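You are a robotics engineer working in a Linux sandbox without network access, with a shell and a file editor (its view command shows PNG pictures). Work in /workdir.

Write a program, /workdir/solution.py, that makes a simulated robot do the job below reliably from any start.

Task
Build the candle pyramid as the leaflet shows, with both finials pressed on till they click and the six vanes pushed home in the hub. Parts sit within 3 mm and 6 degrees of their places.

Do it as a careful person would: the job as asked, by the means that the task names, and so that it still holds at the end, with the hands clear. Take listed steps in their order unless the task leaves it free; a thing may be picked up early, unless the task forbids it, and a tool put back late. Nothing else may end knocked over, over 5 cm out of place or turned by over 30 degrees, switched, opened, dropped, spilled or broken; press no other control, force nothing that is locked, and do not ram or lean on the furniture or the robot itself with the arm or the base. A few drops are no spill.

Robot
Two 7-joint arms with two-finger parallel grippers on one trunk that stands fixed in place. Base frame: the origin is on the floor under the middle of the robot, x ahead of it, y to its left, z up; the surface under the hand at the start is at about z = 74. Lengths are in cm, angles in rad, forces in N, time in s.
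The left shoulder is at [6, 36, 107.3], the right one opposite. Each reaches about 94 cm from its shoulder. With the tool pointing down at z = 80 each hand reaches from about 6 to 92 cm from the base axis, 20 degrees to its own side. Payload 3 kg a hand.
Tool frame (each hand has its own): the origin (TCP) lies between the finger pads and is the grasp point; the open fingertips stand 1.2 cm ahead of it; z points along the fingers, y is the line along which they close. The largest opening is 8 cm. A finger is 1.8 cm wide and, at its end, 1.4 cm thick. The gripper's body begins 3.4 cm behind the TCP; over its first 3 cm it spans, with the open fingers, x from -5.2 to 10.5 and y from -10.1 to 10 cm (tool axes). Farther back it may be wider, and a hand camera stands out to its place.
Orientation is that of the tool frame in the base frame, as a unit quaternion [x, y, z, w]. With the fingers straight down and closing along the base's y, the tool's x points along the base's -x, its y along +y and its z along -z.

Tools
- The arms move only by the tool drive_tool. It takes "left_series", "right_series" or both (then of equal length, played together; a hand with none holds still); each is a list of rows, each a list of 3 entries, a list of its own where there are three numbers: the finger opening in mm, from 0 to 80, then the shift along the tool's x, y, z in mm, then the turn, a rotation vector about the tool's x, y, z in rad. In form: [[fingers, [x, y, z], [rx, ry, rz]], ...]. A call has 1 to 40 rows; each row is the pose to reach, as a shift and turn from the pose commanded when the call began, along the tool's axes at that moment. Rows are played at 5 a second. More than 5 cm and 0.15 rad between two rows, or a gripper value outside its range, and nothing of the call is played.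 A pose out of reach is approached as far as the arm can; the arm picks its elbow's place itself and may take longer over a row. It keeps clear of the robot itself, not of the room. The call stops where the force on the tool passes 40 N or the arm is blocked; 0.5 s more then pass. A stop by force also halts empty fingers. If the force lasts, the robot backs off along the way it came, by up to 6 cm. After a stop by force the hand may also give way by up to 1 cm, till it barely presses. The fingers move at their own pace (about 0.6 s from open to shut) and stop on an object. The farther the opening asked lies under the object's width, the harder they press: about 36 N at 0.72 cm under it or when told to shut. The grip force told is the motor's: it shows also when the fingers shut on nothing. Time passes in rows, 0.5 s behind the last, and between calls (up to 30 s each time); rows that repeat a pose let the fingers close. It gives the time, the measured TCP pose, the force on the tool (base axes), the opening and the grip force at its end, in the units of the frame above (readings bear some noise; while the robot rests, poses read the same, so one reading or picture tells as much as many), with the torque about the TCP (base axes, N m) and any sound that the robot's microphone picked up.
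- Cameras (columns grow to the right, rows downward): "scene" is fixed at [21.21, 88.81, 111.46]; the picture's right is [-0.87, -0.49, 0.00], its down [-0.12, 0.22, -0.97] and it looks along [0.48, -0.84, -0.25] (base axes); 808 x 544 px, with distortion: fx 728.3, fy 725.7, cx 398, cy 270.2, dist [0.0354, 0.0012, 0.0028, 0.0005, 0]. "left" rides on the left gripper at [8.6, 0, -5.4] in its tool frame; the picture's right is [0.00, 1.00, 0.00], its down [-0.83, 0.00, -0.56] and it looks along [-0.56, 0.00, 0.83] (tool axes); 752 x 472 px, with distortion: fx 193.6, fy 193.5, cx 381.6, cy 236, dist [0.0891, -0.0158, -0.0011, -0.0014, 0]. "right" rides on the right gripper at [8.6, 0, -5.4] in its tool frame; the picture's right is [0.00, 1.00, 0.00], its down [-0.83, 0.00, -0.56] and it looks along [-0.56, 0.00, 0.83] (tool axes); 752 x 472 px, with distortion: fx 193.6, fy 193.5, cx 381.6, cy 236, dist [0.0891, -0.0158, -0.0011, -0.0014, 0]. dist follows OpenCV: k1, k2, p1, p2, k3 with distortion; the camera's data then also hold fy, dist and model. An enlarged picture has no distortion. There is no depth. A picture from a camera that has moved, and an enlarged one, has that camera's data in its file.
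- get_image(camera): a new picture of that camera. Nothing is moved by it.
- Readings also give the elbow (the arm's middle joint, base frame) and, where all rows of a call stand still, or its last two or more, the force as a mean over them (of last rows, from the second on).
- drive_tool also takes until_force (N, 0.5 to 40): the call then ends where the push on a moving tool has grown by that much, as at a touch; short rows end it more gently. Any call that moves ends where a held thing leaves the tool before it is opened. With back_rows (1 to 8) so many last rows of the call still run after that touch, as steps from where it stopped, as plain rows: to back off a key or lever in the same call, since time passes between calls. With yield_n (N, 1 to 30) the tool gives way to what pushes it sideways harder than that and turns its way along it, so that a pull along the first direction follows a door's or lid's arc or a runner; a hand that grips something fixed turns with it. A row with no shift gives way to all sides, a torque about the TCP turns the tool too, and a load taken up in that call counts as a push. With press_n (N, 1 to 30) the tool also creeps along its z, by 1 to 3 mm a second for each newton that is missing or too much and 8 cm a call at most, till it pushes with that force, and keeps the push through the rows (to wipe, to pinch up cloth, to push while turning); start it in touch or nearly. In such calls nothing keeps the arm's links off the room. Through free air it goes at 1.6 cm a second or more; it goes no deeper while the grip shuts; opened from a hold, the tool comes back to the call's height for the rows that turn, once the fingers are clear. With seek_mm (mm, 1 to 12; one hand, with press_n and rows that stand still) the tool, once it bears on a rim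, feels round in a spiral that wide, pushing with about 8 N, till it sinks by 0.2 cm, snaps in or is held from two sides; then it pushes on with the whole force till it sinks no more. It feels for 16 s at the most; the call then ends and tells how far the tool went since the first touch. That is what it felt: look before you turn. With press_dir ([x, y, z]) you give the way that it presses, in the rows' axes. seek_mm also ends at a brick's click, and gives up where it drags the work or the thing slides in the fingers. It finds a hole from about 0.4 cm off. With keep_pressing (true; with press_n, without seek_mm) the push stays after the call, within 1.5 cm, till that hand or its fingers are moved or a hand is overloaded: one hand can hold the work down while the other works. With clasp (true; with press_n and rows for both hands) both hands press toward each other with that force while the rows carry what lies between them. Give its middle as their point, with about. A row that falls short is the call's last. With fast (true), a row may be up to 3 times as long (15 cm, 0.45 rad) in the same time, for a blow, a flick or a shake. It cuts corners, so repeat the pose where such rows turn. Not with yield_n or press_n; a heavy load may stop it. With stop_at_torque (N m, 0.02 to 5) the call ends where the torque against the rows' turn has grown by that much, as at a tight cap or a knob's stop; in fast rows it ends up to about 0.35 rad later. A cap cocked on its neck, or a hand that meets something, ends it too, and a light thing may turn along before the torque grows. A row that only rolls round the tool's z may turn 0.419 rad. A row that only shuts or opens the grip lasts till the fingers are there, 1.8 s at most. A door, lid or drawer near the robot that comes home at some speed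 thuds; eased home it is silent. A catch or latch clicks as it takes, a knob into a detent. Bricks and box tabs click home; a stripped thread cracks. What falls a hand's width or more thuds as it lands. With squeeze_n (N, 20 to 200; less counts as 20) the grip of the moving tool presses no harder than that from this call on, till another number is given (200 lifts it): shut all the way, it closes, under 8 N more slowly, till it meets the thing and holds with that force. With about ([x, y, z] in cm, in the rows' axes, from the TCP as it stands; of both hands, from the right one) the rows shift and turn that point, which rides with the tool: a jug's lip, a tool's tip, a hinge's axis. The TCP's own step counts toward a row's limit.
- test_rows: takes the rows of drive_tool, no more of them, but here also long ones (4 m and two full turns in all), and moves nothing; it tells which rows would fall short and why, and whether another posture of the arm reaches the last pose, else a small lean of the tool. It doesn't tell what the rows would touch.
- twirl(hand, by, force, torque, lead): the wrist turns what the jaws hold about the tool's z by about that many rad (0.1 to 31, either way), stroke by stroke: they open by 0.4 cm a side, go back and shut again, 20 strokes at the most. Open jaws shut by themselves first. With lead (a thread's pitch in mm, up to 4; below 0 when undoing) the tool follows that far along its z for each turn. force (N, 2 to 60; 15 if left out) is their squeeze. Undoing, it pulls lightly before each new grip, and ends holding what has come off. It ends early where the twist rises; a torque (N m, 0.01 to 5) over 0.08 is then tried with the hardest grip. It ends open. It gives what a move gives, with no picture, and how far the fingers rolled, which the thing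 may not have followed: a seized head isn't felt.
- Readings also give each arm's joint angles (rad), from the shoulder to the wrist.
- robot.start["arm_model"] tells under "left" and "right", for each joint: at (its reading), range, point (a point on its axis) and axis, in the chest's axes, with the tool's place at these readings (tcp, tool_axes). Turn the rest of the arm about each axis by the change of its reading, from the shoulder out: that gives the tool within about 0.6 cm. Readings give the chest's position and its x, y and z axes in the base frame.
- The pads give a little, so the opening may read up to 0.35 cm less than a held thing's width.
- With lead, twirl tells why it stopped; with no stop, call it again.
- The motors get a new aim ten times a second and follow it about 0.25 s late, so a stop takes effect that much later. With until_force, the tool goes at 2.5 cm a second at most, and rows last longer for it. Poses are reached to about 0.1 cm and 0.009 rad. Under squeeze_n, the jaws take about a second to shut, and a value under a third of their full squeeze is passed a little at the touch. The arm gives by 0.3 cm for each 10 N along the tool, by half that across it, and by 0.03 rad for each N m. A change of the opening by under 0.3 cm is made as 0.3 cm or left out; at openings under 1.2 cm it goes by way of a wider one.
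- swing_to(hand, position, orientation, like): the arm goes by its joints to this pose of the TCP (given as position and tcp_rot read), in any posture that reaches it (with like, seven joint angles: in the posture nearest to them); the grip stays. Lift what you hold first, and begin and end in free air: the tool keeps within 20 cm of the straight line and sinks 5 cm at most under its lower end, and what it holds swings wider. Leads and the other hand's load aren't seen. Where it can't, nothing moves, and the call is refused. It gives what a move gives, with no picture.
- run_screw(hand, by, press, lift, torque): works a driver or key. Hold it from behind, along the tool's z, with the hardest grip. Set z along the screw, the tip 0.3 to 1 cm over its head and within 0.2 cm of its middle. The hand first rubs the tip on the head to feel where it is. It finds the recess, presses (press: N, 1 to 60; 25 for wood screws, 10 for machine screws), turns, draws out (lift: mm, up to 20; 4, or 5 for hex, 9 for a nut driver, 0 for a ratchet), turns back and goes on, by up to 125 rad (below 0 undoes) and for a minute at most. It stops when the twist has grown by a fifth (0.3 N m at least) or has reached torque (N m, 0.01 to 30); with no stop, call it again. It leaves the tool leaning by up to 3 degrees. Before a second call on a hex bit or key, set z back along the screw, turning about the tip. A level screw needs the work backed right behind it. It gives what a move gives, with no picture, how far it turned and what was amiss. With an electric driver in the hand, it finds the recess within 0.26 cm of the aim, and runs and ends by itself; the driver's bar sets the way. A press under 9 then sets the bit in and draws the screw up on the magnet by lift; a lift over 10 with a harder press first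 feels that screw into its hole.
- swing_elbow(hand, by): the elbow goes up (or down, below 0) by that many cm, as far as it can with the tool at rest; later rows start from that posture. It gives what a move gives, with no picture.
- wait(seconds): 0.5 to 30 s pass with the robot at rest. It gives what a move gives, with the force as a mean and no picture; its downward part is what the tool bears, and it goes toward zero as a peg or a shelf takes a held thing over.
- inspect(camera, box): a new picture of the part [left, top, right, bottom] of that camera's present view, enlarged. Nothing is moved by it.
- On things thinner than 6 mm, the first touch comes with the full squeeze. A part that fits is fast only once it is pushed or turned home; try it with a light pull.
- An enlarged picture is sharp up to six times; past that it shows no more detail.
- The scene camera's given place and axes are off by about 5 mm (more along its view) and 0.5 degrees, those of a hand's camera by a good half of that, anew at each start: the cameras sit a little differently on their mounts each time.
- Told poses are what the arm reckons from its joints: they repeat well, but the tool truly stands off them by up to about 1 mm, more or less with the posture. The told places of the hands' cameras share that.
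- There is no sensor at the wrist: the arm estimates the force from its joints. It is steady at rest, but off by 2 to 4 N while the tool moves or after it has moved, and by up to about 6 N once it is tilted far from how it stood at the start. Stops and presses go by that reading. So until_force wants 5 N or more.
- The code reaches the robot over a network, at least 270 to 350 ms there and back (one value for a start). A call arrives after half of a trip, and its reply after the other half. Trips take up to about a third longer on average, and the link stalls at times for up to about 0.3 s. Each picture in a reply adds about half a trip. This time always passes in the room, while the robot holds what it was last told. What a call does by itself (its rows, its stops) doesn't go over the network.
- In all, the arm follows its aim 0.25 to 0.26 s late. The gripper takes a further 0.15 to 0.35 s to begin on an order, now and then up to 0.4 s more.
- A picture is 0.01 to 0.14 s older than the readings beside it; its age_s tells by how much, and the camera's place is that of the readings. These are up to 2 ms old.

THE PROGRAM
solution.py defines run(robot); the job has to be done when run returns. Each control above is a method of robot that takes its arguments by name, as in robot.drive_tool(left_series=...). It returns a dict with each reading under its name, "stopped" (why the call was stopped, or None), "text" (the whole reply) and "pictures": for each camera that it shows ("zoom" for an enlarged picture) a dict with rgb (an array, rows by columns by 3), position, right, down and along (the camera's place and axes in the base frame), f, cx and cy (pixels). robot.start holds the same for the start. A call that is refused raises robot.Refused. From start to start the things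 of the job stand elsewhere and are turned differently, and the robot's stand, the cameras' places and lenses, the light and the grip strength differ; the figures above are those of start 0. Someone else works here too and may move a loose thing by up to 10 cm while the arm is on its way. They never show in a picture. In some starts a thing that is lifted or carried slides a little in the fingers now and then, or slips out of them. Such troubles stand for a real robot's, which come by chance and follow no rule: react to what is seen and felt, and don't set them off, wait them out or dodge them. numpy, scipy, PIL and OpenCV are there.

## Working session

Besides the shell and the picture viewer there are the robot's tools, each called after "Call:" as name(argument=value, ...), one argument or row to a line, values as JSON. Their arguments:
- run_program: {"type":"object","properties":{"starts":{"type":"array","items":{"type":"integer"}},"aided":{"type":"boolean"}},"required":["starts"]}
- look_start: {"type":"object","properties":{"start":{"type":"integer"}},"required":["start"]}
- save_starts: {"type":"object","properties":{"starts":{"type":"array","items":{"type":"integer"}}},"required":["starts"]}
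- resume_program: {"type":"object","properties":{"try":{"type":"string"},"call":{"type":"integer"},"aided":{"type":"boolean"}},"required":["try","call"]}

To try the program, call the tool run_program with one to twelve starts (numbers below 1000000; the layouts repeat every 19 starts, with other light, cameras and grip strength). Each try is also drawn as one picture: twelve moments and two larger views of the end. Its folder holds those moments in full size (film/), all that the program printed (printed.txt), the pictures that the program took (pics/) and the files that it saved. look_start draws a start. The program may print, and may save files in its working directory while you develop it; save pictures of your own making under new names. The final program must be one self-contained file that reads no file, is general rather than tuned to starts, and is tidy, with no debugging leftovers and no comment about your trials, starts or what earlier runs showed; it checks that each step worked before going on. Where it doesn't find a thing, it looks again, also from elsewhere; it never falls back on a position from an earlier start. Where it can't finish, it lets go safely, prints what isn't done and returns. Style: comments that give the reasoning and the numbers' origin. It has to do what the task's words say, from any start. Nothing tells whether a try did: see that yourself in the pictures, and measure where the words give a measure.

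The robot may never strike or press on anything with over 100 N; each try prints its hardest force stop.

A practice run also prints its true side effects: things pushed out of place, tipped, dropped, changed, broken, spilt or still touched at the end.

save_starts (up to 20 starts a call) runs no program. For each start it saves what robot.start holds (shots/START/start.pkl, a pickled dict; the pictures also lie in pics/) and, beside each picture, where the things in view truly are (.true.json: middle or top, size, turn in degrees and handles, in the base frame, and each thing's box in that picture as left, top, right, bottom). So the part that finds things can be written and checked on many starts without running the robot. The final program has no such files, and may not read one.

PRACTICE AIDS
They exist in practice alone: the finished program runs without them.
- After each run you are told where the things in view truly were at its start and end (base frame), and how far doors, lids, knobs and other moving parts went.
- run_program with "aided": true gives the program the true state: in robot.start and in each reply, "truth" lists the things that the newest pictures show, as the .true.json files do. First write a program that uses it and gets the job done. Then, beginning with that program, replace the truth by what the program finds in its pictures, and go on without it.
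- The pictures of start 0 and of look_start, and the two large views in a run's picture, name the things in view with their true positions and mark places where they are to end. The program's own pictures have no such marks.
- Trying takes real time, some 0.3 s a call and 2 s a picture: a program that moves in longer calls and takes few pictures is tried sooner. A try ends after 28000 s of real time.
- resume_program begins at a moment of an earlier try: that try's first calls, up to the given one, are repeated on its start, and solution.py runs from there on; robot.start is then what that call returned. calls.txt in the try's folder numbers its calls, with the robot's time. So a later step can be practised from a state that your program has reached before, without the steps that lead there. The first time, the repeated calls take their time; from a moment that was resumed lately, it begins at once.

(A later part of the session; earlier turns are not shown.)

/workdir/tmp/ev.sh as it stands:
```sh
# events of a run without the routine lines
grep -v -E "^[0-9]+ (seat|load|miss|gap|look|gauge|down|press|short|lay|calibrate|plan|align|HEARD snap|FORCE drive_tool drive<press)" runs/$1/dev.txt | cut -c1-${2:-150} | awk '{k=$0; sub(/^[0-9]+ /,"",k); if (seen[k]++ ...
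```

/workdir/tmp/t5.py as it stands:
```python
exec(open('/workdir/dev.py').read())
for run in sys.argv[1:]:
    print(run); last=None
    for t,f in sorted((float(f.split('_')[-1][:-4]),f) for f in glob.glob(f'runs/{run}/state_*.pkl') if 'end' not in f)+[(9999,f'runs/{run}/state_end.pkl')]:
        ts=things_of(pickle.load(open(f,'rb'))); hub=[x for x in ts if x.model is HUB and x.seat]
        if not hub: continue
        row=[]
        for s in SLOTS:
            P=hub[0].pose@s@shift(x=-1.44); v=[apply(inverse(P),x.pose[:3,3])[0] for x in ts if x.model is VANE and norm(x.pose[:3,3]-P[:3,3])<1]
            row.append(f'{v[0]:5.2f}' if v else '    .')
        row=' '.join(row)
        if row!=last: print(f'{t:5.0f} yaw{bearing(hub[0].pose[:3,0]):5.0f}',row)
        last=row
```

```bash
cd /workdir && cp -r src tmp/src_v5 && for s in 33 38 31; do echo "== $s"; bash tmp/ev.sh 029_start$s 130 | sed 's/  */ /g'; done; python3 tmp/t5.py 029_start29 029_start31 029_start34 029_start30 029_start38
```

```text
== 33
128 survey []
839 STOP drive_tool drive<push_in<insert<bring<carry stopped in row 6 (right hand): the force on the tool changed by as much as [
911 SETBACK the hub has slipped out of the fingers
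1304 SETBACK not all the parts have been found
1375 survey [('vane', 1)]
1412 turn 4.80
1429 turn 15.68
1437 turn 13.12
1456 HEARD thud
1468 SETBACK no vane is to be seen
1532 SETBACK no hand can bring a vane to its place
1864 end 2123.93 393.13
== 38
117 survey []
455 STOP drive_tool drive<push_in<insert<bring<carry stopped in row 5 (left hand): the force on the tool changed by as much as w [
1233 STOP drive_tool drive<move<close_on<take<carry stopped in row 8 (right hand): the force on the tool changed by as much as [-
1236 SETBACK the right hand fell short: stopped in row 8 (right hand): the force on the tool changed by as much as was asked; the 
1381 SETBACK the vane does not go in
1464 turn -2.11
1699 SETBACK the hub is not where it was
1805 STOP drive_tool drive<move<close_on<take<carry stopped in row 8 (right hand): the force on the tool changed by as much as [0
1894 end 2301.58 430.98
== 31
134 survey []
479 SETBACK the tree has not stayed where it was put
1457 end 1770.48 364.53
029_start29
 1008 yaw  -19     .     .     .     .     .     .
 1044 yaw  -17  0.02     .     .     .     .     .
 1076 yaw  -15  0.02  0.30     .     .     .     .
 1122 yaw  -16  0.02  0.30  0.02     .     .     .
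 1173 yaw  -15  0.02  0.30  0.02 -0.03     .     .
 1214 yaw  -15  0.02  0.30  0.02 -0.03  0.03     .
 1250 yaw  -16  0.02  0.30  0.02 -0.03  0.03  0.04
 1269 yaw  -16  0.02  0.00  0.02 -0.03  0.03  0.04
 1300 yaw   40 -0.03 -0.07  0.29  0.01 -0.03 -0.01
 1327 yaw   40 -0.03 -0.07  0.00  0.01 -0.03 -0.01
 1340 yaw   39 -0.03 -0.07  0.28  0.02 -0.03 -0.03
 1367 yaw   39 -0.03 -0.07  0.00  0.02 -0.03 -0.03
 9999 yaw   39 -0.06 -0.04 -0.05  0.09 -0.03 -0.03
029_start31
 1096 yaw  102     .     .     .     .     .     .
 1146 yaw  103  0.07     .     .     .     .     .
 1197 yaw  104  0.07  0.08     .     .     .     .
 1242 yaw  105  0.07  0.08  0.13     .     .     .
 1288 yaw  105  0.07  0.08  0.13  0.07     .     .
 1321 yaw  106  0.07  0.08  0.13  0.07  0.03     .
 1354 yaw  106  0.07  0.08  0.13  0.07  0.03 -0.00
 1376 yaw  106  0.07  0.08 -0.00  0.07  0.03 -0.00
 1408 yaw   79  0.13  0.03  0.05  0.07 -0.02 -0.04
 1432 yaw   79  0.00  0.03  0.05  0.07 -0.02 -0.04
 9999 yaw   79 -0.01  0.04  0.01  0.08 -0.01 -0.04
029_start34
  881 yaw  -10     .     .     .     .     .     .
  917 yaw   -9 -0.00     .     .     .     .     .
  951 yaw   -9 -0.00  0.02     .     .     .     .
 1005 yaw   -9 -0.00  0.02  0.06     .     .     .
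 1058 yaw   -8 -0.00  0.02  0.06  0.02     .     .
 1104 yaw   -7 -0.00  0.02  0.06  0.02  0.04     .
 1148 yaw   -7 -0.00  0.02  0.06  0.02  0.04  0.04
 9999 yaw   -7 -0.33  0.10  0.04  0.01  0.01 -0.01
029_start30
  951 yaw  147     .     .     .     .     .     .
 1010 yaw  149  0.08     .     .     .     .     .
 1057 yaw  147  0.08  0.05     .     .     .     .
 1102 yaw  147  0.08  0.05  0.06     .     .     .
 1135 yaw  147  0.08  0.05  0.06  0.05     .     .
 1168 yaw  148  0.08  0.05  0.06  0.05  0.02     .
 1216 yaw  148  0.08  0.05  0.06  0.05  0.02  0.01
 1254 yaw  120 -0.02  0.11 -0.01 -0.02 -0.02 -0.04
 1278 yaw  120 -0.02 -0.00 -0.01 -0.02 -0.02 -0.04
 9999 yaw  118 -0.12  0.02 -0.01 -0.02 -0.03 -0.06
029_start38
 1063 yaw -136     .     .     .     .     .     .
 1110 yaw -135  0.00     .     .     .     .     .
 1148 yaw -133  0.00  0.05     .     .     .     .
 1184 yaw -129  0.00  0.05  0.14     .     .     .
 1220 yaw -128  0.00  0.05  0.14 -0.02     .     .
 1304 yaw -129  0.09 -0.01  0.01 -0.01     .     .
 1423 yaw -129  0.12 -0.00  0.27  0.01     .     .
 1520 yaw -129  0.14 -0.02  0.27 -0.15     .     .
 1597 yaw -125  0.14 -0.02  0.27 -0.15  0.06     .
 1649 yaw -125  0.14 -0.02  0.27 -0.15  0.06  0.06
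 1670 yaw -125 -0.00 -0.02  0.27 -0.15  0.06  0.06
 1691 yaw -125 -0.00 -0.02  0.00 -0.15  0.06  0.06
 1790 yaw -125  0.01  0.00     .  0.17 -0.04 -0.03
 1831 yaw -127  0.01  0.00  0.04  0.17 -0.04 -0.03
 1851 yaw -127  0.01  0.00  0.04  0.00 -0.04 -0.03
 9999 yaw -140  0.08 -0.01 -0.00 -0.01 -0.02 -0.02
```

```bash
cd /workdir; ls; wc -l src/*; ls runs | tail -10
```

```text
__pycache__
ba1.py
build.sh
dev.py
devtail.py
dv.py
e1.py
e2.py
e3.py
e4.py
e5.py
e6.py
kin0.py
kin1.py
lib0.py
mkres.py
montage.py
pics
rect.py
runs
shots
solution.py
src
start0
tmp
   108 src/a_core.py
   163 src/b_shape.py
    88 src/c_parts.py
   197 src/d_view.py
   271 src/e_survey.py
   185 src/f_arm.py
   297 src/g_robot.py
   250 src/h_plan.py
   353 src/i_watch.py
   419 src/j_job.py
  2331 total
025_start14
026_start14
027_start1
028_start14
029_start29
029_start30
029_start31
029_start33
029_start34
029_start38
```

```bash
cd /workdir; cat src/j_job.py
```

```text
# ---------------------------------------------------------------- the job

GIVE = 0.03  # cm that the arm gives for each newton along the tool, and half that across it
TOUCH, FIRM = 8, 28  # pushes: the least that is felt for sure, and more than any push fit takes
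SLACKS = (0, 0.2, 0.45)  # room that is given up, step by step, where nothing else will do


class Builder(Watcher):
    """Takes the parts one by one, and checks each step by sight and touch."""

    def __init__(self, robot):
        super().__init__(robot)
        self.errand = None  # the place that the part in the fingers is on its way to
        self.sited = False  # whether the base stands where there is room to build
        self.nudges = 0

    # ---- taking

    def approach(self, hand, tool, opening, posture):
        """Goes to where a grasp begins; the fingers open wider only once they are there."""
        self.park(OTHER[hand])
        if opening < self.opening[hand]:
            self.fingers(hand, opening)
        ready = tool @ shift(z=-APPROACH)
        self.travel(hand, ready, nearest(hand, ready, posture))
        if abs(opening - self.opening[hand]) > 0.01:
            self.fingers(hand, opening)

    def close_on(self, hand, tool, width, squeeze=35):
        try:
            self.move(hand, tool @ shift(z=-APPROACH))
            self.move(hand, tool, 0.7, until_force=10)
            self.fingers(hand, 0, squeeze_n=squeeze)
            note("gap", self.gap(hand), width, self.readings[hand + "_finger_force"])
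            if not max(width - 0.6, 0.2) < self.gap(hand) < width + 0.3:  # the pads give by up to 0.35
                raise Trouble(f"the fingers shut to {self.gap(hand):.2f} cm instead of {width:.2f}")
        except Trouble:
            self.balks.append(tool)
            self.let_go(hand)
            raise

    def take(self, plan):
        """Takes a part and lifts it; False if it turns out to lie so that another plan is needed."""
        part, hand = plan.part, plan.hand
        width, grip = span(part.model, plan.grip), plan.grip @ shift(y=plan.offside)
        spare = 1.2 if creeping(part) else SPARE + abs(plan.offside)
        for _ in range(4):  # the hand follows a part that creeps
            planned = part.pose @ grip
            self.approach(hand, planned, width + 2 * spare, plan.posture)
            off = remoteness(planned, part.pose @ grip) if self.sight(hand, part) else np.inf
            if off < 1.3:
                break
            if off > 6 or not creeping(part):
                return False
        else:
            return False
        if part.model is VANE and abs(part.pose[2, 3] - resting(VANE, 0, 1.2)[2, 3]) < 0.3:
            self.vacated.append(part.pose)
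        self.close_on(hand, part.pose @ grip, width, 200 if part.model in (BASE, FINIAL) else 35)
        # Wherever the hand has come to stand, the jaws draw the part into their middle.
        x, _, z = difference(self.tool(hand), part.pose @ plan.grip)[:3]
        self.load[hand], self.errand = (part, shift(x, 0, z) @ inverse(plan.grip)), plan.place
        self.move(hand, frame(2.5 * way_out(part.model, part.pose)) @ self.tool(hand), 1)
        self.measure_load(hand, [self.close_view(hand, surroundings(part, 0.5))])
        return True

    def let_go(self, hand):
        self.load.pop(hand, None)
        self.fingers(hand, self.gap(hand) + 2 * SPARE + 0.1)
        self.move(hand, self.tool(hand) @ shift(z=-4), 1.5)

    # ---- fitting

    def holding(self, hand, pose):
        """The tool's pose that gives the part in its fingers this pose."""
        return pose @ inverse(self.load[hand][1])

    def view_of_joint(self, hand, part, place, afresh=False):
        """A picture of a part and what it goes into, in which the latter has been measured."""
        seat = place.seat
        near = seat.skin[norm(seat.skin - place.pose[:3, 3]) < (20 if seat.model is BASE else 9)]
        views = [self.close_view(hand, np.vstack([part.skin[norm(part.model.skin[:, :2]) < 8.5], near]))]
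        self.measure_seat(seat, views, part.model is TREE, afresh)
        return views

    def measure_joint(self, hand, place, afresh=False):
        """Both halves are measured in the same picture, so the camera's own error drops out."""
        part = self.check_load(hand)
        views = self.view_of_joint(hand, part, place, afresh)
        if not self.measure_load(hand, views, SURE if afresh else FAIR):
            raise Trouble(f"the {part.model.name} is not as it was in the fingers")
        return part

    def hover(self, hand, place):
        """Takes the part in the fingers to 2 cm before a place; gives how it is to be turned there."""
        part, grasp = self.load[hand]
        for slack in SLACKS:
            _, turned, posture = Planner(self, part, place, slack).best_turn(hand, inverse(grasp))
            if turned is not None:
                self.park(OTHER[hand])
                goal = self.holding(hand, place.above(place.depth + 2, turned))
                self.travel(hand, goal, nearest(hand, goal, posture))
                return turned
        raise NoWay(f"the {part.model.name} cannot be placed as it is held")

    def aim(self, hand, place, turned):
        """Brings the part to just before its hole; False if that is too far off to go straight."""
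        for look in range(7):
            part = self.measure_joint(hand, place, not look)
            goal = place.above(place.depth + 0.35, turned)
            miss = difference(part.pose, goal)
            note("miss", miss)
            aside, askew = norm(miss[:3] - (miss[:3] @ place.out) * place.out), norm(miss[3:])
            if aside > 2 or askew > 0.25:
                return False
            if aside < 0.065 and norm(miss[:3]) < 0.3 and askew < 0.03:
                break
            way = straight(self.tool(hand), self.holding(hand, goal), 0.7)
            if self.drive(hand, way, until_force=12)["stopped"]:
                break  # it has met something: it is nearer than it seemed
        return True

    def press(self, hand, direction, force, **options):
        """Presses along a direction, and lets the arm spring back."""
        tool = self.tool(hand)
        reply = self.drive(hand, [tool] * (12 if force > TOUCH else 7), press_n=force,
                           press_dir=(direction @ tool[:3, :3]).tolist(), **options)
        note("press", force, options, reply)
        for _ in range(3):
            left = -self.force(hand) @ direction
            if left > 6:
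                self.drive(hand, [frame(-left * GIVE * direction) @ self.tool(hand)] * 2)

    def push_in(self, hand, place, turned):
        """Lowers a part into its hole, feeling for that if need be; gives whether it went in."""
        part, down, clicks = self.load[hand][0], -place.pose[:3, 2], self.clicks
        goal = self.holding(hand, place.above(0, turned))
        reply = self.drive(hand, straight(self.tool(hand), goal, 0.25), until_force=TOUCH)
        note("down", place.shortfall(part), reply)
        self.check_load(hand)
        felt = place.shortfall(part) > 0.6
        self.press(hand, down, TOUCH, **({"seek_mm": 3} if felt else {}))
        note("short", place.shortfall(part))
        if self.clicks == clicks and (felt or part.model is not FINIAL):
            self.measure_joint(hand, place)  # it may have given way in the fingers instead
        left = place.shortfall(part)
        note("short", left, difference(place.pose @ turned, part.pose))
        if left < min(place.depth - 0.3, 1) and (left > 0.3 or part.model is FINIAL):
            self.press(hand, down, FIRM)
            note("short", place.shortfall(part))
        if part.model is FINIAL:  # it is never pulled at once it has caught
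            return self.clicks > clicks or place.holds(part)
        return place.shortfall(part) < 0.5 and angle(part.pose[:3, 2], -down) < 8

    def slide_in(self, hand, place, turned):
        """Slides a vane home by sight, as the pyramid yields to 4 N, which the arm cannot feel.

        It goes a little beyond home: the hub has that much play, and then the tang is at the end.
        """
        for height, most in ((place.depth - 0.6, place.depth - 0.38), (-0.25, 0.4)):
            self.move(hand, self.holding(hand, place.above(height, turned)), 0.2)
            part = self.measure_joint(hand, place)
            note("short", place.shortfall(part), difference(place.pose, part.pose))
            if place.shortfall(part) > most:
                return False
        return True

    def insert(self, hand, place):
        """Fits the part in the fingers; whenever that fails, it is drawn out again the way it came."""
        push = self.slide_in if place.model is VANE else self.push_in
        for _ in range(4):
            turned, home = self.hover(hand, place), False
            try:
                home = self.aim(hand, place, turned) and push(hand, place, turned)
            finally:
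                if not home and hand in self.load:
                    rise = max(place.depth + 2 - place.shortfall(self.check_load(hand)), 0)
                    self.move(hand, frame(rise * place.pose[:3, :3] @ place.out) @ self.tool(hand), 0.7)
            if home:
                return
        raise Trouble(f"the {place.model.name} does not go in")

    def lay(self, hand, place):
        """Puts the part in the fingers down on the table or the rails."""
        part, turned = self.load[hand][0], self.hover(hand, place)
        self.measure_load(hand, [self.close_view(hand, surroundings(part, 0.5))])
        goal = self.holding(hand, place.above(-0.05, turned))
        self.drive(hand, straight(self.tool(hand), goal, 0.25), until_force=TOUCH)
        note("lay", self.readings)
        self.let_go(hand)
        self.put(part, place.above(0, turned))
        if not self.measure(part, [self.close_view(hand, surroundings(part, 1.2))]):
            self.forget(part)
            raise Trouble(f"the {part.model.name} has not stayed where it was put")

    def bring(self, hand, place):
        """Takes the part in the fingers to a place and leaves it there."""
        if not place.seat:
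            return self.lay(hand, place)
        part, clicks = self.load[hand][0], self.clicks
        self.insert(hand, place)
        del self.load[hand]
        part.seat, part.pose = place.seat, frame(place.pose[:3, 3], part.pose[:3, :3])
        self.let_go(hand)
        part.clicked = self.clicks > clicks  # a finial may catch only as the fingers open
        return self.confirm(part, place, self.view_of_joint(hand, part, place))

    def set_down(self, hand):
        """Puts the part in the fingers on a free spot: at rest if it can, or else as it is held."""
        part = self.load[hand][0]
        poses = [pose for group in waiting_poses(self, part) for pose in group[::3]]
        lowered = shift(*-part.middle[:2], TABLE - part.skin[:, 2].min()) @ part.pose
        poses += [shift(*pose[:2, 3], height) @ lowered for height in (0, 1.5) for pose in poses[::4]]
        for pose in self.vacated * (part.model is VANE) + poses:
            try:
                return self.bring(hand, Place(part.model, None, pose, turns=range(0, 360, 60 if pose[2, 2] > 0.999 and part.model.round else 360)))
            except NoWay:
                if hand not in self.load:
                    raise
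        raise Trouble(f"there is no spot to put the {part.model.name} down")

    # ---- pushing with the shut fingers, which cannot slip as a grip does

    def poise(self, thing, grips):
        """Brings the nearer hand, shut, before the easiest of these poses on a thing."""
        obstacles = self.obstacles([thing])
        (_, posture), hand, grip = min(
            ((obstacles.posture(hand, thing.pose @ grip), hand, grip) for hand in HANDS for grip in grips),
            key=lambda way: way[0][0])
        if posture is None:
            raise NoWay(f"no hand reaches the {thing.model.name}")
        self.approach(hand, thing.pose @ grip, 0, posture)
        return hand, grip

    def click_home(self, finial):
        """Presses on a finial's tip with the end of one finger."""
        fingertip, clicks = shift(0, -0.6, -1.2), self.clicks
        hand, grip = self.poise(finial, [shift(z=2.02) @ turn(Z, a) @ DOWN @ fingertip for a in range(0, 360, 30)])
        self.measure(finial, [self.close_view(hand, surroundings(finial, 1.2))])
        ready = self.tool(hand)
        self.move(hand, finial.pose @ grip @ shift(z=-0.8))
        self.drive(hand, straight(self.tool(hand), finial.pose @ grip, 0.25), until_force=TOUCH)
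        for _ in range(3):
            if self.clicks == clicks:
                self.press(hand, -Z, 30)
        self.move(hand, ready)
        if self.clicks == clicks:
            print("A finial was pressed with 30 N, but no click was heard.")
        finial.clicked = True

    def proud(self, limit):
        """The places of vanes that stand out by more than this; they sit loosely, and creep at a jolt."""
        return [place for place in self.places() if place.model is VANE and self.occupant(place)
                and place.shortfall(self.occupant(place)) > limit]

    def nudge(self, place):
        """Pushes a vane home by its tip, slowly, and 0.3 beyond, which is the play of the hub."""
        hub, vane, self.nudges = place.seat, self.occupant(place), self.nudges + 1
        slot, lead = turn(Z, bearing(place.local[:3, 0])), place.shortfall(vane) + 0.8
        # The tip is then 10.2 from the axis; the fingers' sides and backs are 0.84 and 1.44 from theirs.
        hand, grip = self.poise(hub, [slot @ shift(10.2 + lead + half, 0, 2.1) @ turn(Z, spun) @ DOWN
                                      for spun, half in ((0, 0.84), (90, 1.44), (180, 0.84), (270, 1.44))])
        ready, inward = self.tool(hand), -(hub.pose @ slot)[:3, 0]
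        self.move(hand, hub.pose @ grip, until_force=10)
        for way, step in ((lead + 0.3, 0.12), (lead - 0.4, 0.06), (0, 1)):
            self.move(hand, frame(way * inward) @ hub.pose @ grip, step)
        self.move(hand, ready)
        vane.pose = frame(place.pose[:3, 3], vane.pose[:3, :3])

    # ---- turning

    def turn_round(self, thing, degrees):
        hand, grip, posture = turning_grip(self, thing, degrees)
        width, whole = span(thing.model, grip), united(thing, self.turning_with(thing))
        self.approach(hand, thing.pose @ grip, width + 2 * SPARE, posture)
        self.measure_seat(thing, [self.close_view(hand, whole.skin)], True, True)
        self.close_on(hand, thing.pose @ grip, width)
        start = self.tool(hand)
        steps = np.linspace(0, degrees, int(abs(degrees) / 4) + 2)[1:]
        self.drive(hand, [start @ turn(Z, -a) for a in steps])
        self.put(thing, self.tool(hand) @ inverse(start) @ thing.pose)
        self.let_go(hand)
        self.measure_seat(thing, [self.close_view(hand, whole.skin)], True, True)

    def align(self, thing):
        """Turns the turntable or the fan as the leaflet shows it from above, if it has strayed."""
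        for _ in range(2):
            shown = bearing(self.loose(BASE)[0].pose[:3, 0]) + (90 if thing.model is TURNTABLE else 0)
            error = (shown - bearing(thing.pose[:3, 0]) + 30) % 60 - 30
            note("align", thing.model.name, error)
            if abs(error) < 4:
                break
            self.turn_round(thing, error)

    # ---- deciding

    def first_plan(self, parts, places, slack):
        plans = (Planner(self, part, place, slack).plan() for part in parts for place in places)
        return next(filter(None, plans), None)

    def helpful_turn(self, vanes, places, slack):
        """By how much to turn the fan, for a start, to bring an empty slot within reach."""
        hub, before = places[0].seat, places[0].seat.pose
        for degrees in (60, -60, 120, -120, 180):
            self.put(hub, before @ turn(Z, degrees))
            plan = self.first_plan(vanes, places, slack)
            self.put(hub, before)
            if plan:
                return 60 * np.sign(degrees)
        return 0

    def fill(self, places):
        """Brings a part to one of these places, or a step nearer to that."""
        model = places[0].model
        parts = sorted(self.loose(model), key=lambda part: norm(part.middle - places[0].seat.middle))
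        if not parts:
            raise Trouble(f"no {model.name} is to be seen")
        for part in parts:
            part.pose = levelled(model, part.pose)
        # Parts that lie go first: they take a leaning hand, which needs the most room.
        for slack, lying in itertools.product(SLACKS, (True, False)):
            group = [part for part in parts if (part.pose[2, 2] < 0.9) == lying]
            plan = self.first_plan(group, places, slack)
            degrees = self.helpful_turn(group, places, slack) if model is VANE and not plan else 0
            if degrees:
                return self.turn_round(places[0].seat, degrees)
            plan = plan or next(filter(None, (detour(self, part, places[0], slack) for part in group)), None)
            if plan:
                return self.carry(plan)
        self.balks.clear()  # what was in the way may have gone
        raise NoWay(f"no hand can bring a {model.name} to its place")

    def carry(self, plan):
        note("plan", plan)
        if self.take(plan):
            self.bring(plan.hand, plan.place)

    def site(self, base):
        """Moves the base, while it is bare, to where there is room to build."""
        place = building_site(self, base)
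        plan = place and next(filter(None, (self.first_plan([base], [place], slack) for slack in SLACKS)), None)
        if plan:
            self.carry(plan)
        self.sited = not plan or norm(base.pose[:2, 3] - place.pose[:2, 3]) < 2

    def step(self):
        """Does the next thing that is to be done; gives whether the pyramid is finished and sound."""
        places, errand, self.errand = self.next_places(), self.errand, None
        silent = [thing for thing in self.things if thing.model is FINIAL and thing.seat and not thing.clicked]
        limit = min(0.1 + 0.015 * self.nudges, 0.24)  # a nudge may jolt the next vane: this has to end
        if self.load:  # after a setback the part gets one more try as it is held
            (hand,) = self.load
            if errand and (not errand.seat or errand.seat in self.things and not self.occupant(errand)):
                self.bring(hand, errand)
            else:
                self.set_down(hand)
        elif not self.loose(BASE) or self.surveys < len(CHANGES) and any(lacking(self.things, m) for m in KIT):
            raise Trouble("not all the parts have been found")
        elif not self.sited:
            self.site(self.loose(BASE)[0])
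        elif silent:
            self.click_home(silent[0])
        elif self.proud(0.45 if places else limit):
            self.nudge(self.proud(0.45 if places else limit)[0])
        elif not places:
            self.align(next(thing for thing in self.things if thing.model is HUB))
            return self.inspect() and not self.proud(limit)
        elif places[0].model is not HUB:
            self.fill(places)
        elif self.inspect():  # under the fan nothing can be put right
            self.align(places[0].seat)
            self.fill(places)
        return False

    def build(self):
        """Works till the pyramid stands, or till so many setbacks say that it will not."""
        for hand in HANDS:
            for _, spun in zip(range(3), (0, 60, -60)):  # another background may show the fingers better
                if self.reach(hand, halfway(hand) @ turn(Z, spun)) and self.calibrate(hand):
                    break
        upset, setbacks = True, 0
        for _ in range(80):  # some 25 steps do it when all goes well
            try:
                if upset:
                    for hand in list(self.load):
                        self.check_load(hand)
                    self.survey()
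                upset = False
                if self.step():
                    return True
            except Exception as trouble:  # a refusal or an unforeseen state calls for a new look, too
                print("Setback:", trouble)
                note("SETBACK", trouble)
                upset = upset or not isinstance(trouble, Blocked)
                setbacks += 3 if type(trouble) is NoWay else 1  # a new look seldom helps against that
                if setbacks > 16:
                    break
        return False

    def withdraw(self):
        for hand in HANDS:
            try:
                if hand in self.load:
                    self.set_down(hand)
                self.park(hand)
            except (Trouble, self.robot.Refused) as trouble:
                print(f"The {hand} hand could not withdraw:", trouble)


def run(robot):
    builder = Builder(robot)
    done = builder.build()
    builder.withdraw()
    fitted = [thing.model for thing in builder.things if thing.seat]
    left = [f"{KIT[model] - fitted.count(model)} x {model.name}" for model, *_ in STEPS
            if fitted.count(model) < KIT[model]]
    print("The pyramid is built." if done else "Not done: " + (", ".join(left) or "the last check"))
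```

```bash
cd /workdir; cat src/a_core.py src/b_shape.py src/c_parts.py
```

```text
"""Builds the candle pyramid in the order of its leaflet.

Every part has a measured model. Wide pictures from both hands show roughly where the parts lie;
before each grasp and each insertion the models are fitted to the edges in an enlarged picture.
Grasps are chosen so that the hand reaches, and is clear, both where the part lies and where it goes.
Lengths are in cm, forces in N, angles in degrees unless a name or comment says otherwise.
"""
import collections
import functools
import itertools
import time

import cv2
import numpy as np
from scipy import ndimage
from scipy.spatial import cKDTree
from scipy.spatial.transform import Rotation

TABLE = 74.0  # height of the table top, as the task gives it
HANDS = ("left", "right")
OTHER = {"left": "right", "right": "left"}
SIDE = {"left": 1, "right": -1}
X, Y, Z = np.eye(3)


class Trouble(Exception):
    """A step did not go as it should; the text says what was seen or felt."""


class NoWay(Trouble):
    """No way is known to do a step; nothing has been touched."""


class Blocked(NoWay):
    """An arm cannot get to one pose; another may do."""


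# ---------------------------------------------------------------- poses (4 x 4 matrices)

def norm(v):
    return np.linalg.norm(v, axis=-1)


def unit(v):
    v = np.asarray(v, float)
    return v / np.maximum(norm(v), 1e-12)[..., None]


def frame(place=(0, 0, 0), axes=np.eye(3)):
    pose = np.eye(4)
    pose[:3, :3], pose[:3, 3] = axes, place
    return pose


def shift(x=0.0, y=0.0, z=0.0):
    return frame((x, y, z))


def turn(axis, degrees):
    return frame(axes=Rotation.from_rotvec(unit(axis) * np.radians(degrees)).as_matrix())


def inverse(pose):
    return frame(-pose[:3, :3].T @ pose[:3, 3], pose[:3, :3].T)


def apply(pose, points):
    return np.asarray(points, float) @ pose[:3, :3].T + pose[:3, 3]


def motion(six):
    """The pose made of a shift and a rotation vector (rad)."""
    return frame(six[:3], Rotation.from_rotvec(six[3:]).as_matrix())


def remoteness(a, b):
    """How far apart two poses are, counting a turn by what it moves at 5 cm."""
    return norm(difference(a, b) * (1, 1, 1, 5, 5, 5))


def difference(start, end):
    """Shift and rotation vector (rad) from one pose to another, in the first one's axes."""
    step = inverse(start) @ end
    return np.r_[step[:3, 3], Rotation.from_matrix(step[:3, :3]).as_rotvec()]


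def angle(a, b):
    return np.degrees(np.arccos(np.clip(unit(a) @ unit(b), -1, 1)))


def bearing(v):
    return np.degrees(np.arctan2(v[1], v[0]))


def swing(a, b):
    """The least turn that takes direction a to direction b."""
    axis = np.cross(a, b)
    if norm(axis) < 1e-9:
        axis = np.cross(a, X if abs(unit(a)[0]) < 0.9 else Y)
    return turn(axis, angle(a, b))


def about(point, pose):
    """The same turn, made about a point."""
    return frame(point) @ pose @ frame(-np.asarray(point, float))


DOWN = turn(Y, 180)  # fingers straight down, closing along y, the camera on the robot's side


# ---------------------------------------------------------------- models of the things

def thinned(points, cell):
    """Indices that keep one point in each cell of a grid."""
    return np.sort(np.unique(np.floor(points / cell).astype(int), axis=0, return_index=True)[1])


class Solid:
    """A piece given by (station, half-width) along its z: round, or flat if it has a thickness."""

    def __init__(self, outline, place=np.eye(4), thickness=None):
        self.outline, self.place, self.thickness = outline, place, thickness
        self.stations, self.widths = np.array(outline, float).T
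        if thickness:
            ring = np.array([(1, 1), (-1, 1), (-1, -1), (1, -1)])
            scale = np.c_[self.widths, np.full(len(outline), thickness / 2)]
        else:
            around = np.linspace(0, 2 * np.pi, 48, endpoint=False)
            ring, scale = np.c_[np.cos(around), np.sin(around)], np.c_[self.widths, self.widths]
        scale = np.vstack([(0, 0), scale, (0, 0)])  # the empty first and last ring close the ends
        height = np.r_[self.stations[0], self.stations, self.stations[-1]]
        rings = np.dstack([scale[:, None] * ring, np.repeat(height[:, None], len(ring), 1)])
        self.low, self.high = rings.min((0, 1)), rings.max((0, 1))
        self.rings = apply(place, rings)
        beside = np.roll(self.rings, -1, 1)
        self.normals = unit(np.cross(beside[1:] - self.rings[:-1], self.rings[1:] - beside[:-1]))

    def edges(self):
        """Ends of all the mesh's edges, with the normals of the two faces that meet in each."""
        rings, normals = self.rings, self.normals
        across = rings[1:-1], np.roll(rings, -1, 1)[1:-1], normals[:-1], normals[1:]
        along = rings[1:-2], rings[2:-1], np.roll(normals, 1, 1)[1:-1], normals[1:-1]
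        return [np.vstack([a.reshape(-1, 3), b.reshape(-1, 3)]) for a, b in zip(across, along)]

    def skin(self, spacing):
        """Points all over the surface, and their normals."""
        points, normals = [], []
        for first, second, normal in zip(self.rings[:-1], self.rings[1:], self.normals):
            length = norm(second - first).max()
            for ring in np.linspace(first, second, int(length / spacing) + 2):
                side = np.roll(ring, -1, 0) - ring
                for share in np.linspace(0, 1, int(norm(side).max() / spacing) + 1, endpoint=False):
                    points.append(ring + share * side)
                    normals.append(normal)
        return np.vstack(points), np.vstack(normals)

    def holds(self, points, margin=0.0):
        """Which points (in the piece's own axes) lie inside it, grown by the margin."""
        x, y, z = np.moveaxis(points, -1, 0)
        inside = (z > self.stations[0] - margin) & (z < self.stations[-1] + margin)
        width = np.interp(z, self.stations, self.widths) + margin
        if self.thickness:
            return inside & (abs(x) < width) & (abs(y) < self.thickness / 2 + margin)
        return inside & (np.hypot(x, y) < width)

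    def hides(self, points, eye):
        """Which points the piece hides from the eye (both in the model's axes)."""
        back = inverse(self.place)
        points, ray = apply(back, points), apply(back, eye) - apply(back, points)
        ray[ray == 0] = 1e-9
        a, b = (self.low - points) / ray, (self.high - points) / ray
        enter, leave = np.minimum(a, b).max(1).clip(0), np.maximum(a, b).min(1).clip(None, 1)
        hidden = enter < leave
        steps = np.linspace(enter[hidden], leave[hidden], 40, axis=1)[..., None]
        hidden[hidden] = self.holds(points[hidden, None] + steps * ray[hidden, None], -0.03).any(1)
        return hidden


def slab(outline, bottom, top, y=0.0):
    """A flat piece that lies along x."""
    return Solid(outline, frame((0, y, (bottom + top) / 2), np.c_[Y, Z, X]), top - bottom)


def block(length, width, height, x=0.0):
    return slab([(x - length / 2, width / 2), (x + length / 2, width / 2)], 0, height)


def circle(centre, radius):
    """The rim of a hole that opens upward, as (corners, normal)."""
    around = np.linspace(0, 2 * np.pi, 25)[:, None]
    return centre + radius * (np.cos(around) * X + np.sin(around) * Y), Z


class Model:
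    """Solids and marks (lines on their faces) of one kind of thing."""

    def __init__(self, name, colour, solids, marks=(), spacing=0.1, period=0, dark=False):
        self.name, self.colour, self.solids, self.marks = name, colour, solids, marks
        self.spacing = spacing
        self.dark = dark  # whether its marks, which run counter-clockwise, are sure to be dark inside
        self.period = period  # it looks the same again after this turn about z; 0: after any
        self.round = not any(solid.thickness for solid in solids)
        edges = [solid.edges() for solid in solids]
        edges += [[line[:-1], line[1:]] + [np.tile(normal, (len(line) - 1, 1))] * 2
                  for line, normal in marks]
        start, end, left, right = (np.vstack(column) for column in zip(*edges))
        mark = np.arange(len(start)) >= sum(len(e[0]) for e in edges[:len(solids)])
        counts = np.ceil(norm(end - start) / spacing).astype(int)
        edge = np.repeat(np.arange(len(start)), counts)
        share = np.concatenate([(np.arange(n) + 0.5) / n for n in counts if n])
        self.points = start[edge] + share[:, None] * (end - start)[edge]
        self.tangents, self.mark = unit(end - start)[edge], mark[edge]
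        self.left, self.right = left[edge], right[edge]
        self.inward = np.cross(self.left, self.tangents) * (self.mark & dark)[:, None]
        # Faces that meet at over 45 degrees differ enough in shade to show a line between them.
        self.crease = (self.left * self.right).sum(1) < 0.7
        if solids:
            skin, normals = (np.vstack(c) for c in zip(*(s.skin(2 * spacing) for s in solids)))
            keep = thinned(skin, 3 * spacing)
            self.skin, self.normals = skin[keep], normals[keep]
            self.middle = (skin.min(0) + skin.max(0)) / 2
            self.radius = norm(skin - self.middle).max()

    def holds(self, points, margin=0.0):
        return np.any([s.holds(apply(inverse(s.place), points), margin) for s in self.solids], 0)

    def lines(self, eye):
        """Indices of the edge points that can show from the eye: outline, creases and marks."""
        sight = unit(eye - self.points)
        left, right = (self.left * sight).sum(1), (self.right * sight).sum(1)
        return np.flatnonzero((left * right < 0) | (left > 0) & self.crease | (left > 0.2) & self.mark)


class Thing:
    """A model at a pose in the base frame."""

    def __init__(self, model, pose):
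        self.model, self.pose = model, pose
        self.seat = None  # the thing it has been fitted to
        self.sure = True  # False while only wide pictures speak for it, and not beyond doubt
        self.clicked = False

    @property
    def middle(self):
        return apply(self.pose, self.model.middle)

    @property
    def skin(self):
        return apply(self.pose, self.model.skin)

    def hides(self, points, eye):
        ray = unit(points - eye)
        offset = self.middle - eye
        hidden = norm(np.cross(ray, offset)) < self.model.radius
        if hidden.any():
            back = inverse(self.pose)
            local = apply(back, points[hidden])
            hidden[hidden] = np.any([s.hides(local, apply(back, eye)) for s in self.model.solids], 0)
        return hidden


def united(thing, riders):
    """A thing and those fitted to it, as one."""
    model, back = thing.model, inverse(thing.pose)
    if riders:
        solids = [Solid(s.outline, back @ rider.pose @ s.place, s.thickness)
                  for rider in riders for s in rider.model.solids]
        model = Model(model.name, model.colour, model.solids + solids, model.marks, model.spacing,
                      model.period, model.dark)
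    return Thing(model, thing.pose)


def slot_rim(slot):
    """The mouth of a slot, 1.05 by 0.35, on the hub's round side."""
    corners = [(0, 0.525 * u, 0.175 * v) for u, v in
               ((1, 1), (0, 1), (-1, 1), (-1, -1), (0, -1), (1, -1), (1, 1))]
    rim = apply(slot, corners)
    outward = slot[:3, 0]
    return rim + outward * (HUB_RADIUS - norm(rim[:, :2]))[:, None], outward


# All sizes were measured by fitting these outlines to close pictures from several sides.
# A model's origin is under its lowest point, and its z points up as it stands in the pyramid.
CUPS = [turn(Z, a)[:3, 0] * 7.4 for a in (50, 130, 230, 310)]
POST_HOLES = [7 * X, -7 * X]
TREE_HOLES = [turn(Z, a)[:3, 0] * 3.35 for a in (0, 120, 240)]
HUB_RADIUS = 2.7
SLOTS = [turn(Z, a) @ shift(HUB_RADIUS, 0, 1.3) @ turn(Y, -8) @ turn(X, 30)  # x leads out of the mouth
         for a in range(0, 360, 60)]

BASE = Model(
    "base", "brown",
    [Solid([(0.6, 9.2), (0.95, 9.55), (1.8, 9.55), (2.4, 9.2)]), Solid([(2.4, 0.95), (2.9, 0.95)])]
    + [Solid([(2.4, 1.04), (3.64, 1.04), (3.76, 1.15), (3.8, 1.15)], frame(cup)) for cup in CUPS],
    [circle(cup + 3.8 * Z, 0.87) for cup in CUPS] + [circle(2.79 * Z, 0.31)]
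    + [circle(hole + 2.28 * Z, 0.41) for hole in POST_HOLES], spacing=0.16, period=180)
TURNTABLE = Model(
    "turntable", "pale",
    [Solid([(0, 0.19), (0.15, 0.3), (1.6, 0.3), (1.6, 0.9), (1.9, 0.9)]),
     Solid([(1.9, 4.8), (2.08, 5), (2.72, 5), (2.9, 4.8)]),
     Solid([(2.9, 0.61), (7.7, 0.61), (8.25, 0.3), (16.55, 0.3), (16.7, 0.19)])],
    [circle(hole + 2.78 * Z, 0.41) for hole in TREE_HOLES], period=120, dark=True)
TREE = Model("tree", "green", [Solid([
    (0, 0.22), (0.22, 0.4), (0.68, 0.4), (0.68, 0.7), (1.1, 0.7), (1.29, 1.19), (2.3, 1.14),
    (2.79, 0.64), (2.99, 0.95), (3.39, 0.82), (3.97, 0.49), (4.17, 0.7), (4.66, 0.68),
    (5.26, 0.43), (5.6, 0.08)])])
CANDLE = Model("candle", "red", [Solid([(0, 0.57), (0.15, 0.69), (5.15, 0.69), (5.8, 0.3)])])
POST = Model("post", "pale", [Solid([
    (0, 0.27), (0.16, 0.4), (1.3, 0.4), (1.3, 0.85), (2.16, 0.85), (2.59, 0.55), (3.33, 0.71),
    (4.33, 0.91), (6.03, 0.75), (9.12, 0.52), (9.55, 0.72), (9.81, 0.8), (10.06, 0.74),
    (10.52, 0.54), (11.12, 0.8), (11.8, 0.8), (11.8, 0.4), (13.86, 0.4), (14.1, 0.22)])])
CROSSBAR = Model(
    "crossbar", "brown",
    [slab([(-8.3, 0.37), (-7.98, 0.88), (-7.4, 1.08), (7.4, 1.08), (7.98, 0.88), (8.3, 0.37)], 0, 1.35)],
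    [circle(hole + 1.23 * Z, 0.42) for hole in POST_HOLES] + [circle(1.23 * Z, 0.34)], period=180)
FINIAL = Model("finial", "pale", [Solid([(0, 0.79), (0.26, 0.88), (1.19, 0.87), (2.02, 0.1)])])
HUB = Model(
    "hub", "brown",
    [Solid([(0, 2.5), (0.2, HUB_RADIUS), (2.2, HUB_RADIUS), (2.4, 2.4), (2.6, 0.8), (3, 0.02)])],
    [slot_rim(slot) for slot in SLOTS], period=60, dark=True)
VANE = Model("vane", "pale", [slab(  # the origin is at the tip of its tang
    [(0, 0.34), (0.25, 0.49), (2, 0.49), (4, 1.34), (7.8, 1.44), (8.6, 1.1), (9, 0.39)],
    -0.145, 0.145)], period=360)

# What the parts come on, and the leaflet on its prop: the hands have to keep clear of these.
CANDLE_RACK = Model("candle rack", "pale", [block(9.5, 22, 2)], spacing=0.2, period=180)
POST_RACK = Model("post rack", "pale", [block(4.5, 26, 2.75)], spacing=0.2, period=180)
RAILS = Model("vane rails", "pale",
              [block(0.8, 30, 1.2, -2), block(0.8, 30, 1.2, 2), block(3.2, 30, 0.3)],
              spacing=0.15, period=180)
LEAFLET = Model("leaflet", "white", [Solid([(0, 13.8), (26.6, 0.1)], thickness=42)], spacing=0.4,
                period=180)

FIXTURES = {CANDLE_RACK: CANDLE, POST_RACK: POST, RAILS: VANE, LEAFLET: None}  # and what each bears
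KIT = {BASE: 1, TURNTABLE: 1, POST: 2, VANE: 6, CROSSBAR: 1, HUB: 1, TREE: 3, CANDLE: 4, FINIAL: 2}

# Tilts (about y) in which each part comes to rest, and the heights of what it may stand on:
# the table, the bottom of a rack's hole or the rails.
RESTS = {
    TURNTABLE: [(0, 0), (22, 0), (0, 1.2), (22, 0.8), (109, 0)],
    TREE: [(0, 0), (103, 0)],
    CANDLE: [(0, 0.8), (0, 0), (90, 0)],
    POST: [(0, 1.5), (0, 0), (90, 0)],
    FINIAL: [(0, 0), (90, 0), (133, 0)],
    HUB: [(0, 0), (90, 0), (180, 0)],
    VANE: [(0, 1.2), (0, 0), (14, 0), (-14, 0)],
}
LEDGES = (2.4, 2, 1.2, 4.2)  # where else a fallen part may lie: base, candle rack, rails, turntable


def tilts(model):
    return list(dict.fromkeys(tilt for tilt, _ in RESTS.get(model, [(0, 0)])))


def resting(model, tilt, floor=0.0):
    """The pose of a model at rest at the origin of the table."""
    pose = turn(Y, tilt)
    lowest = 0 if tilt == 0 and model is not VANE else apply(pose, model.points)[:, 2].min()
    return shift(z=TABLE + floor - lowest) @ pose
```

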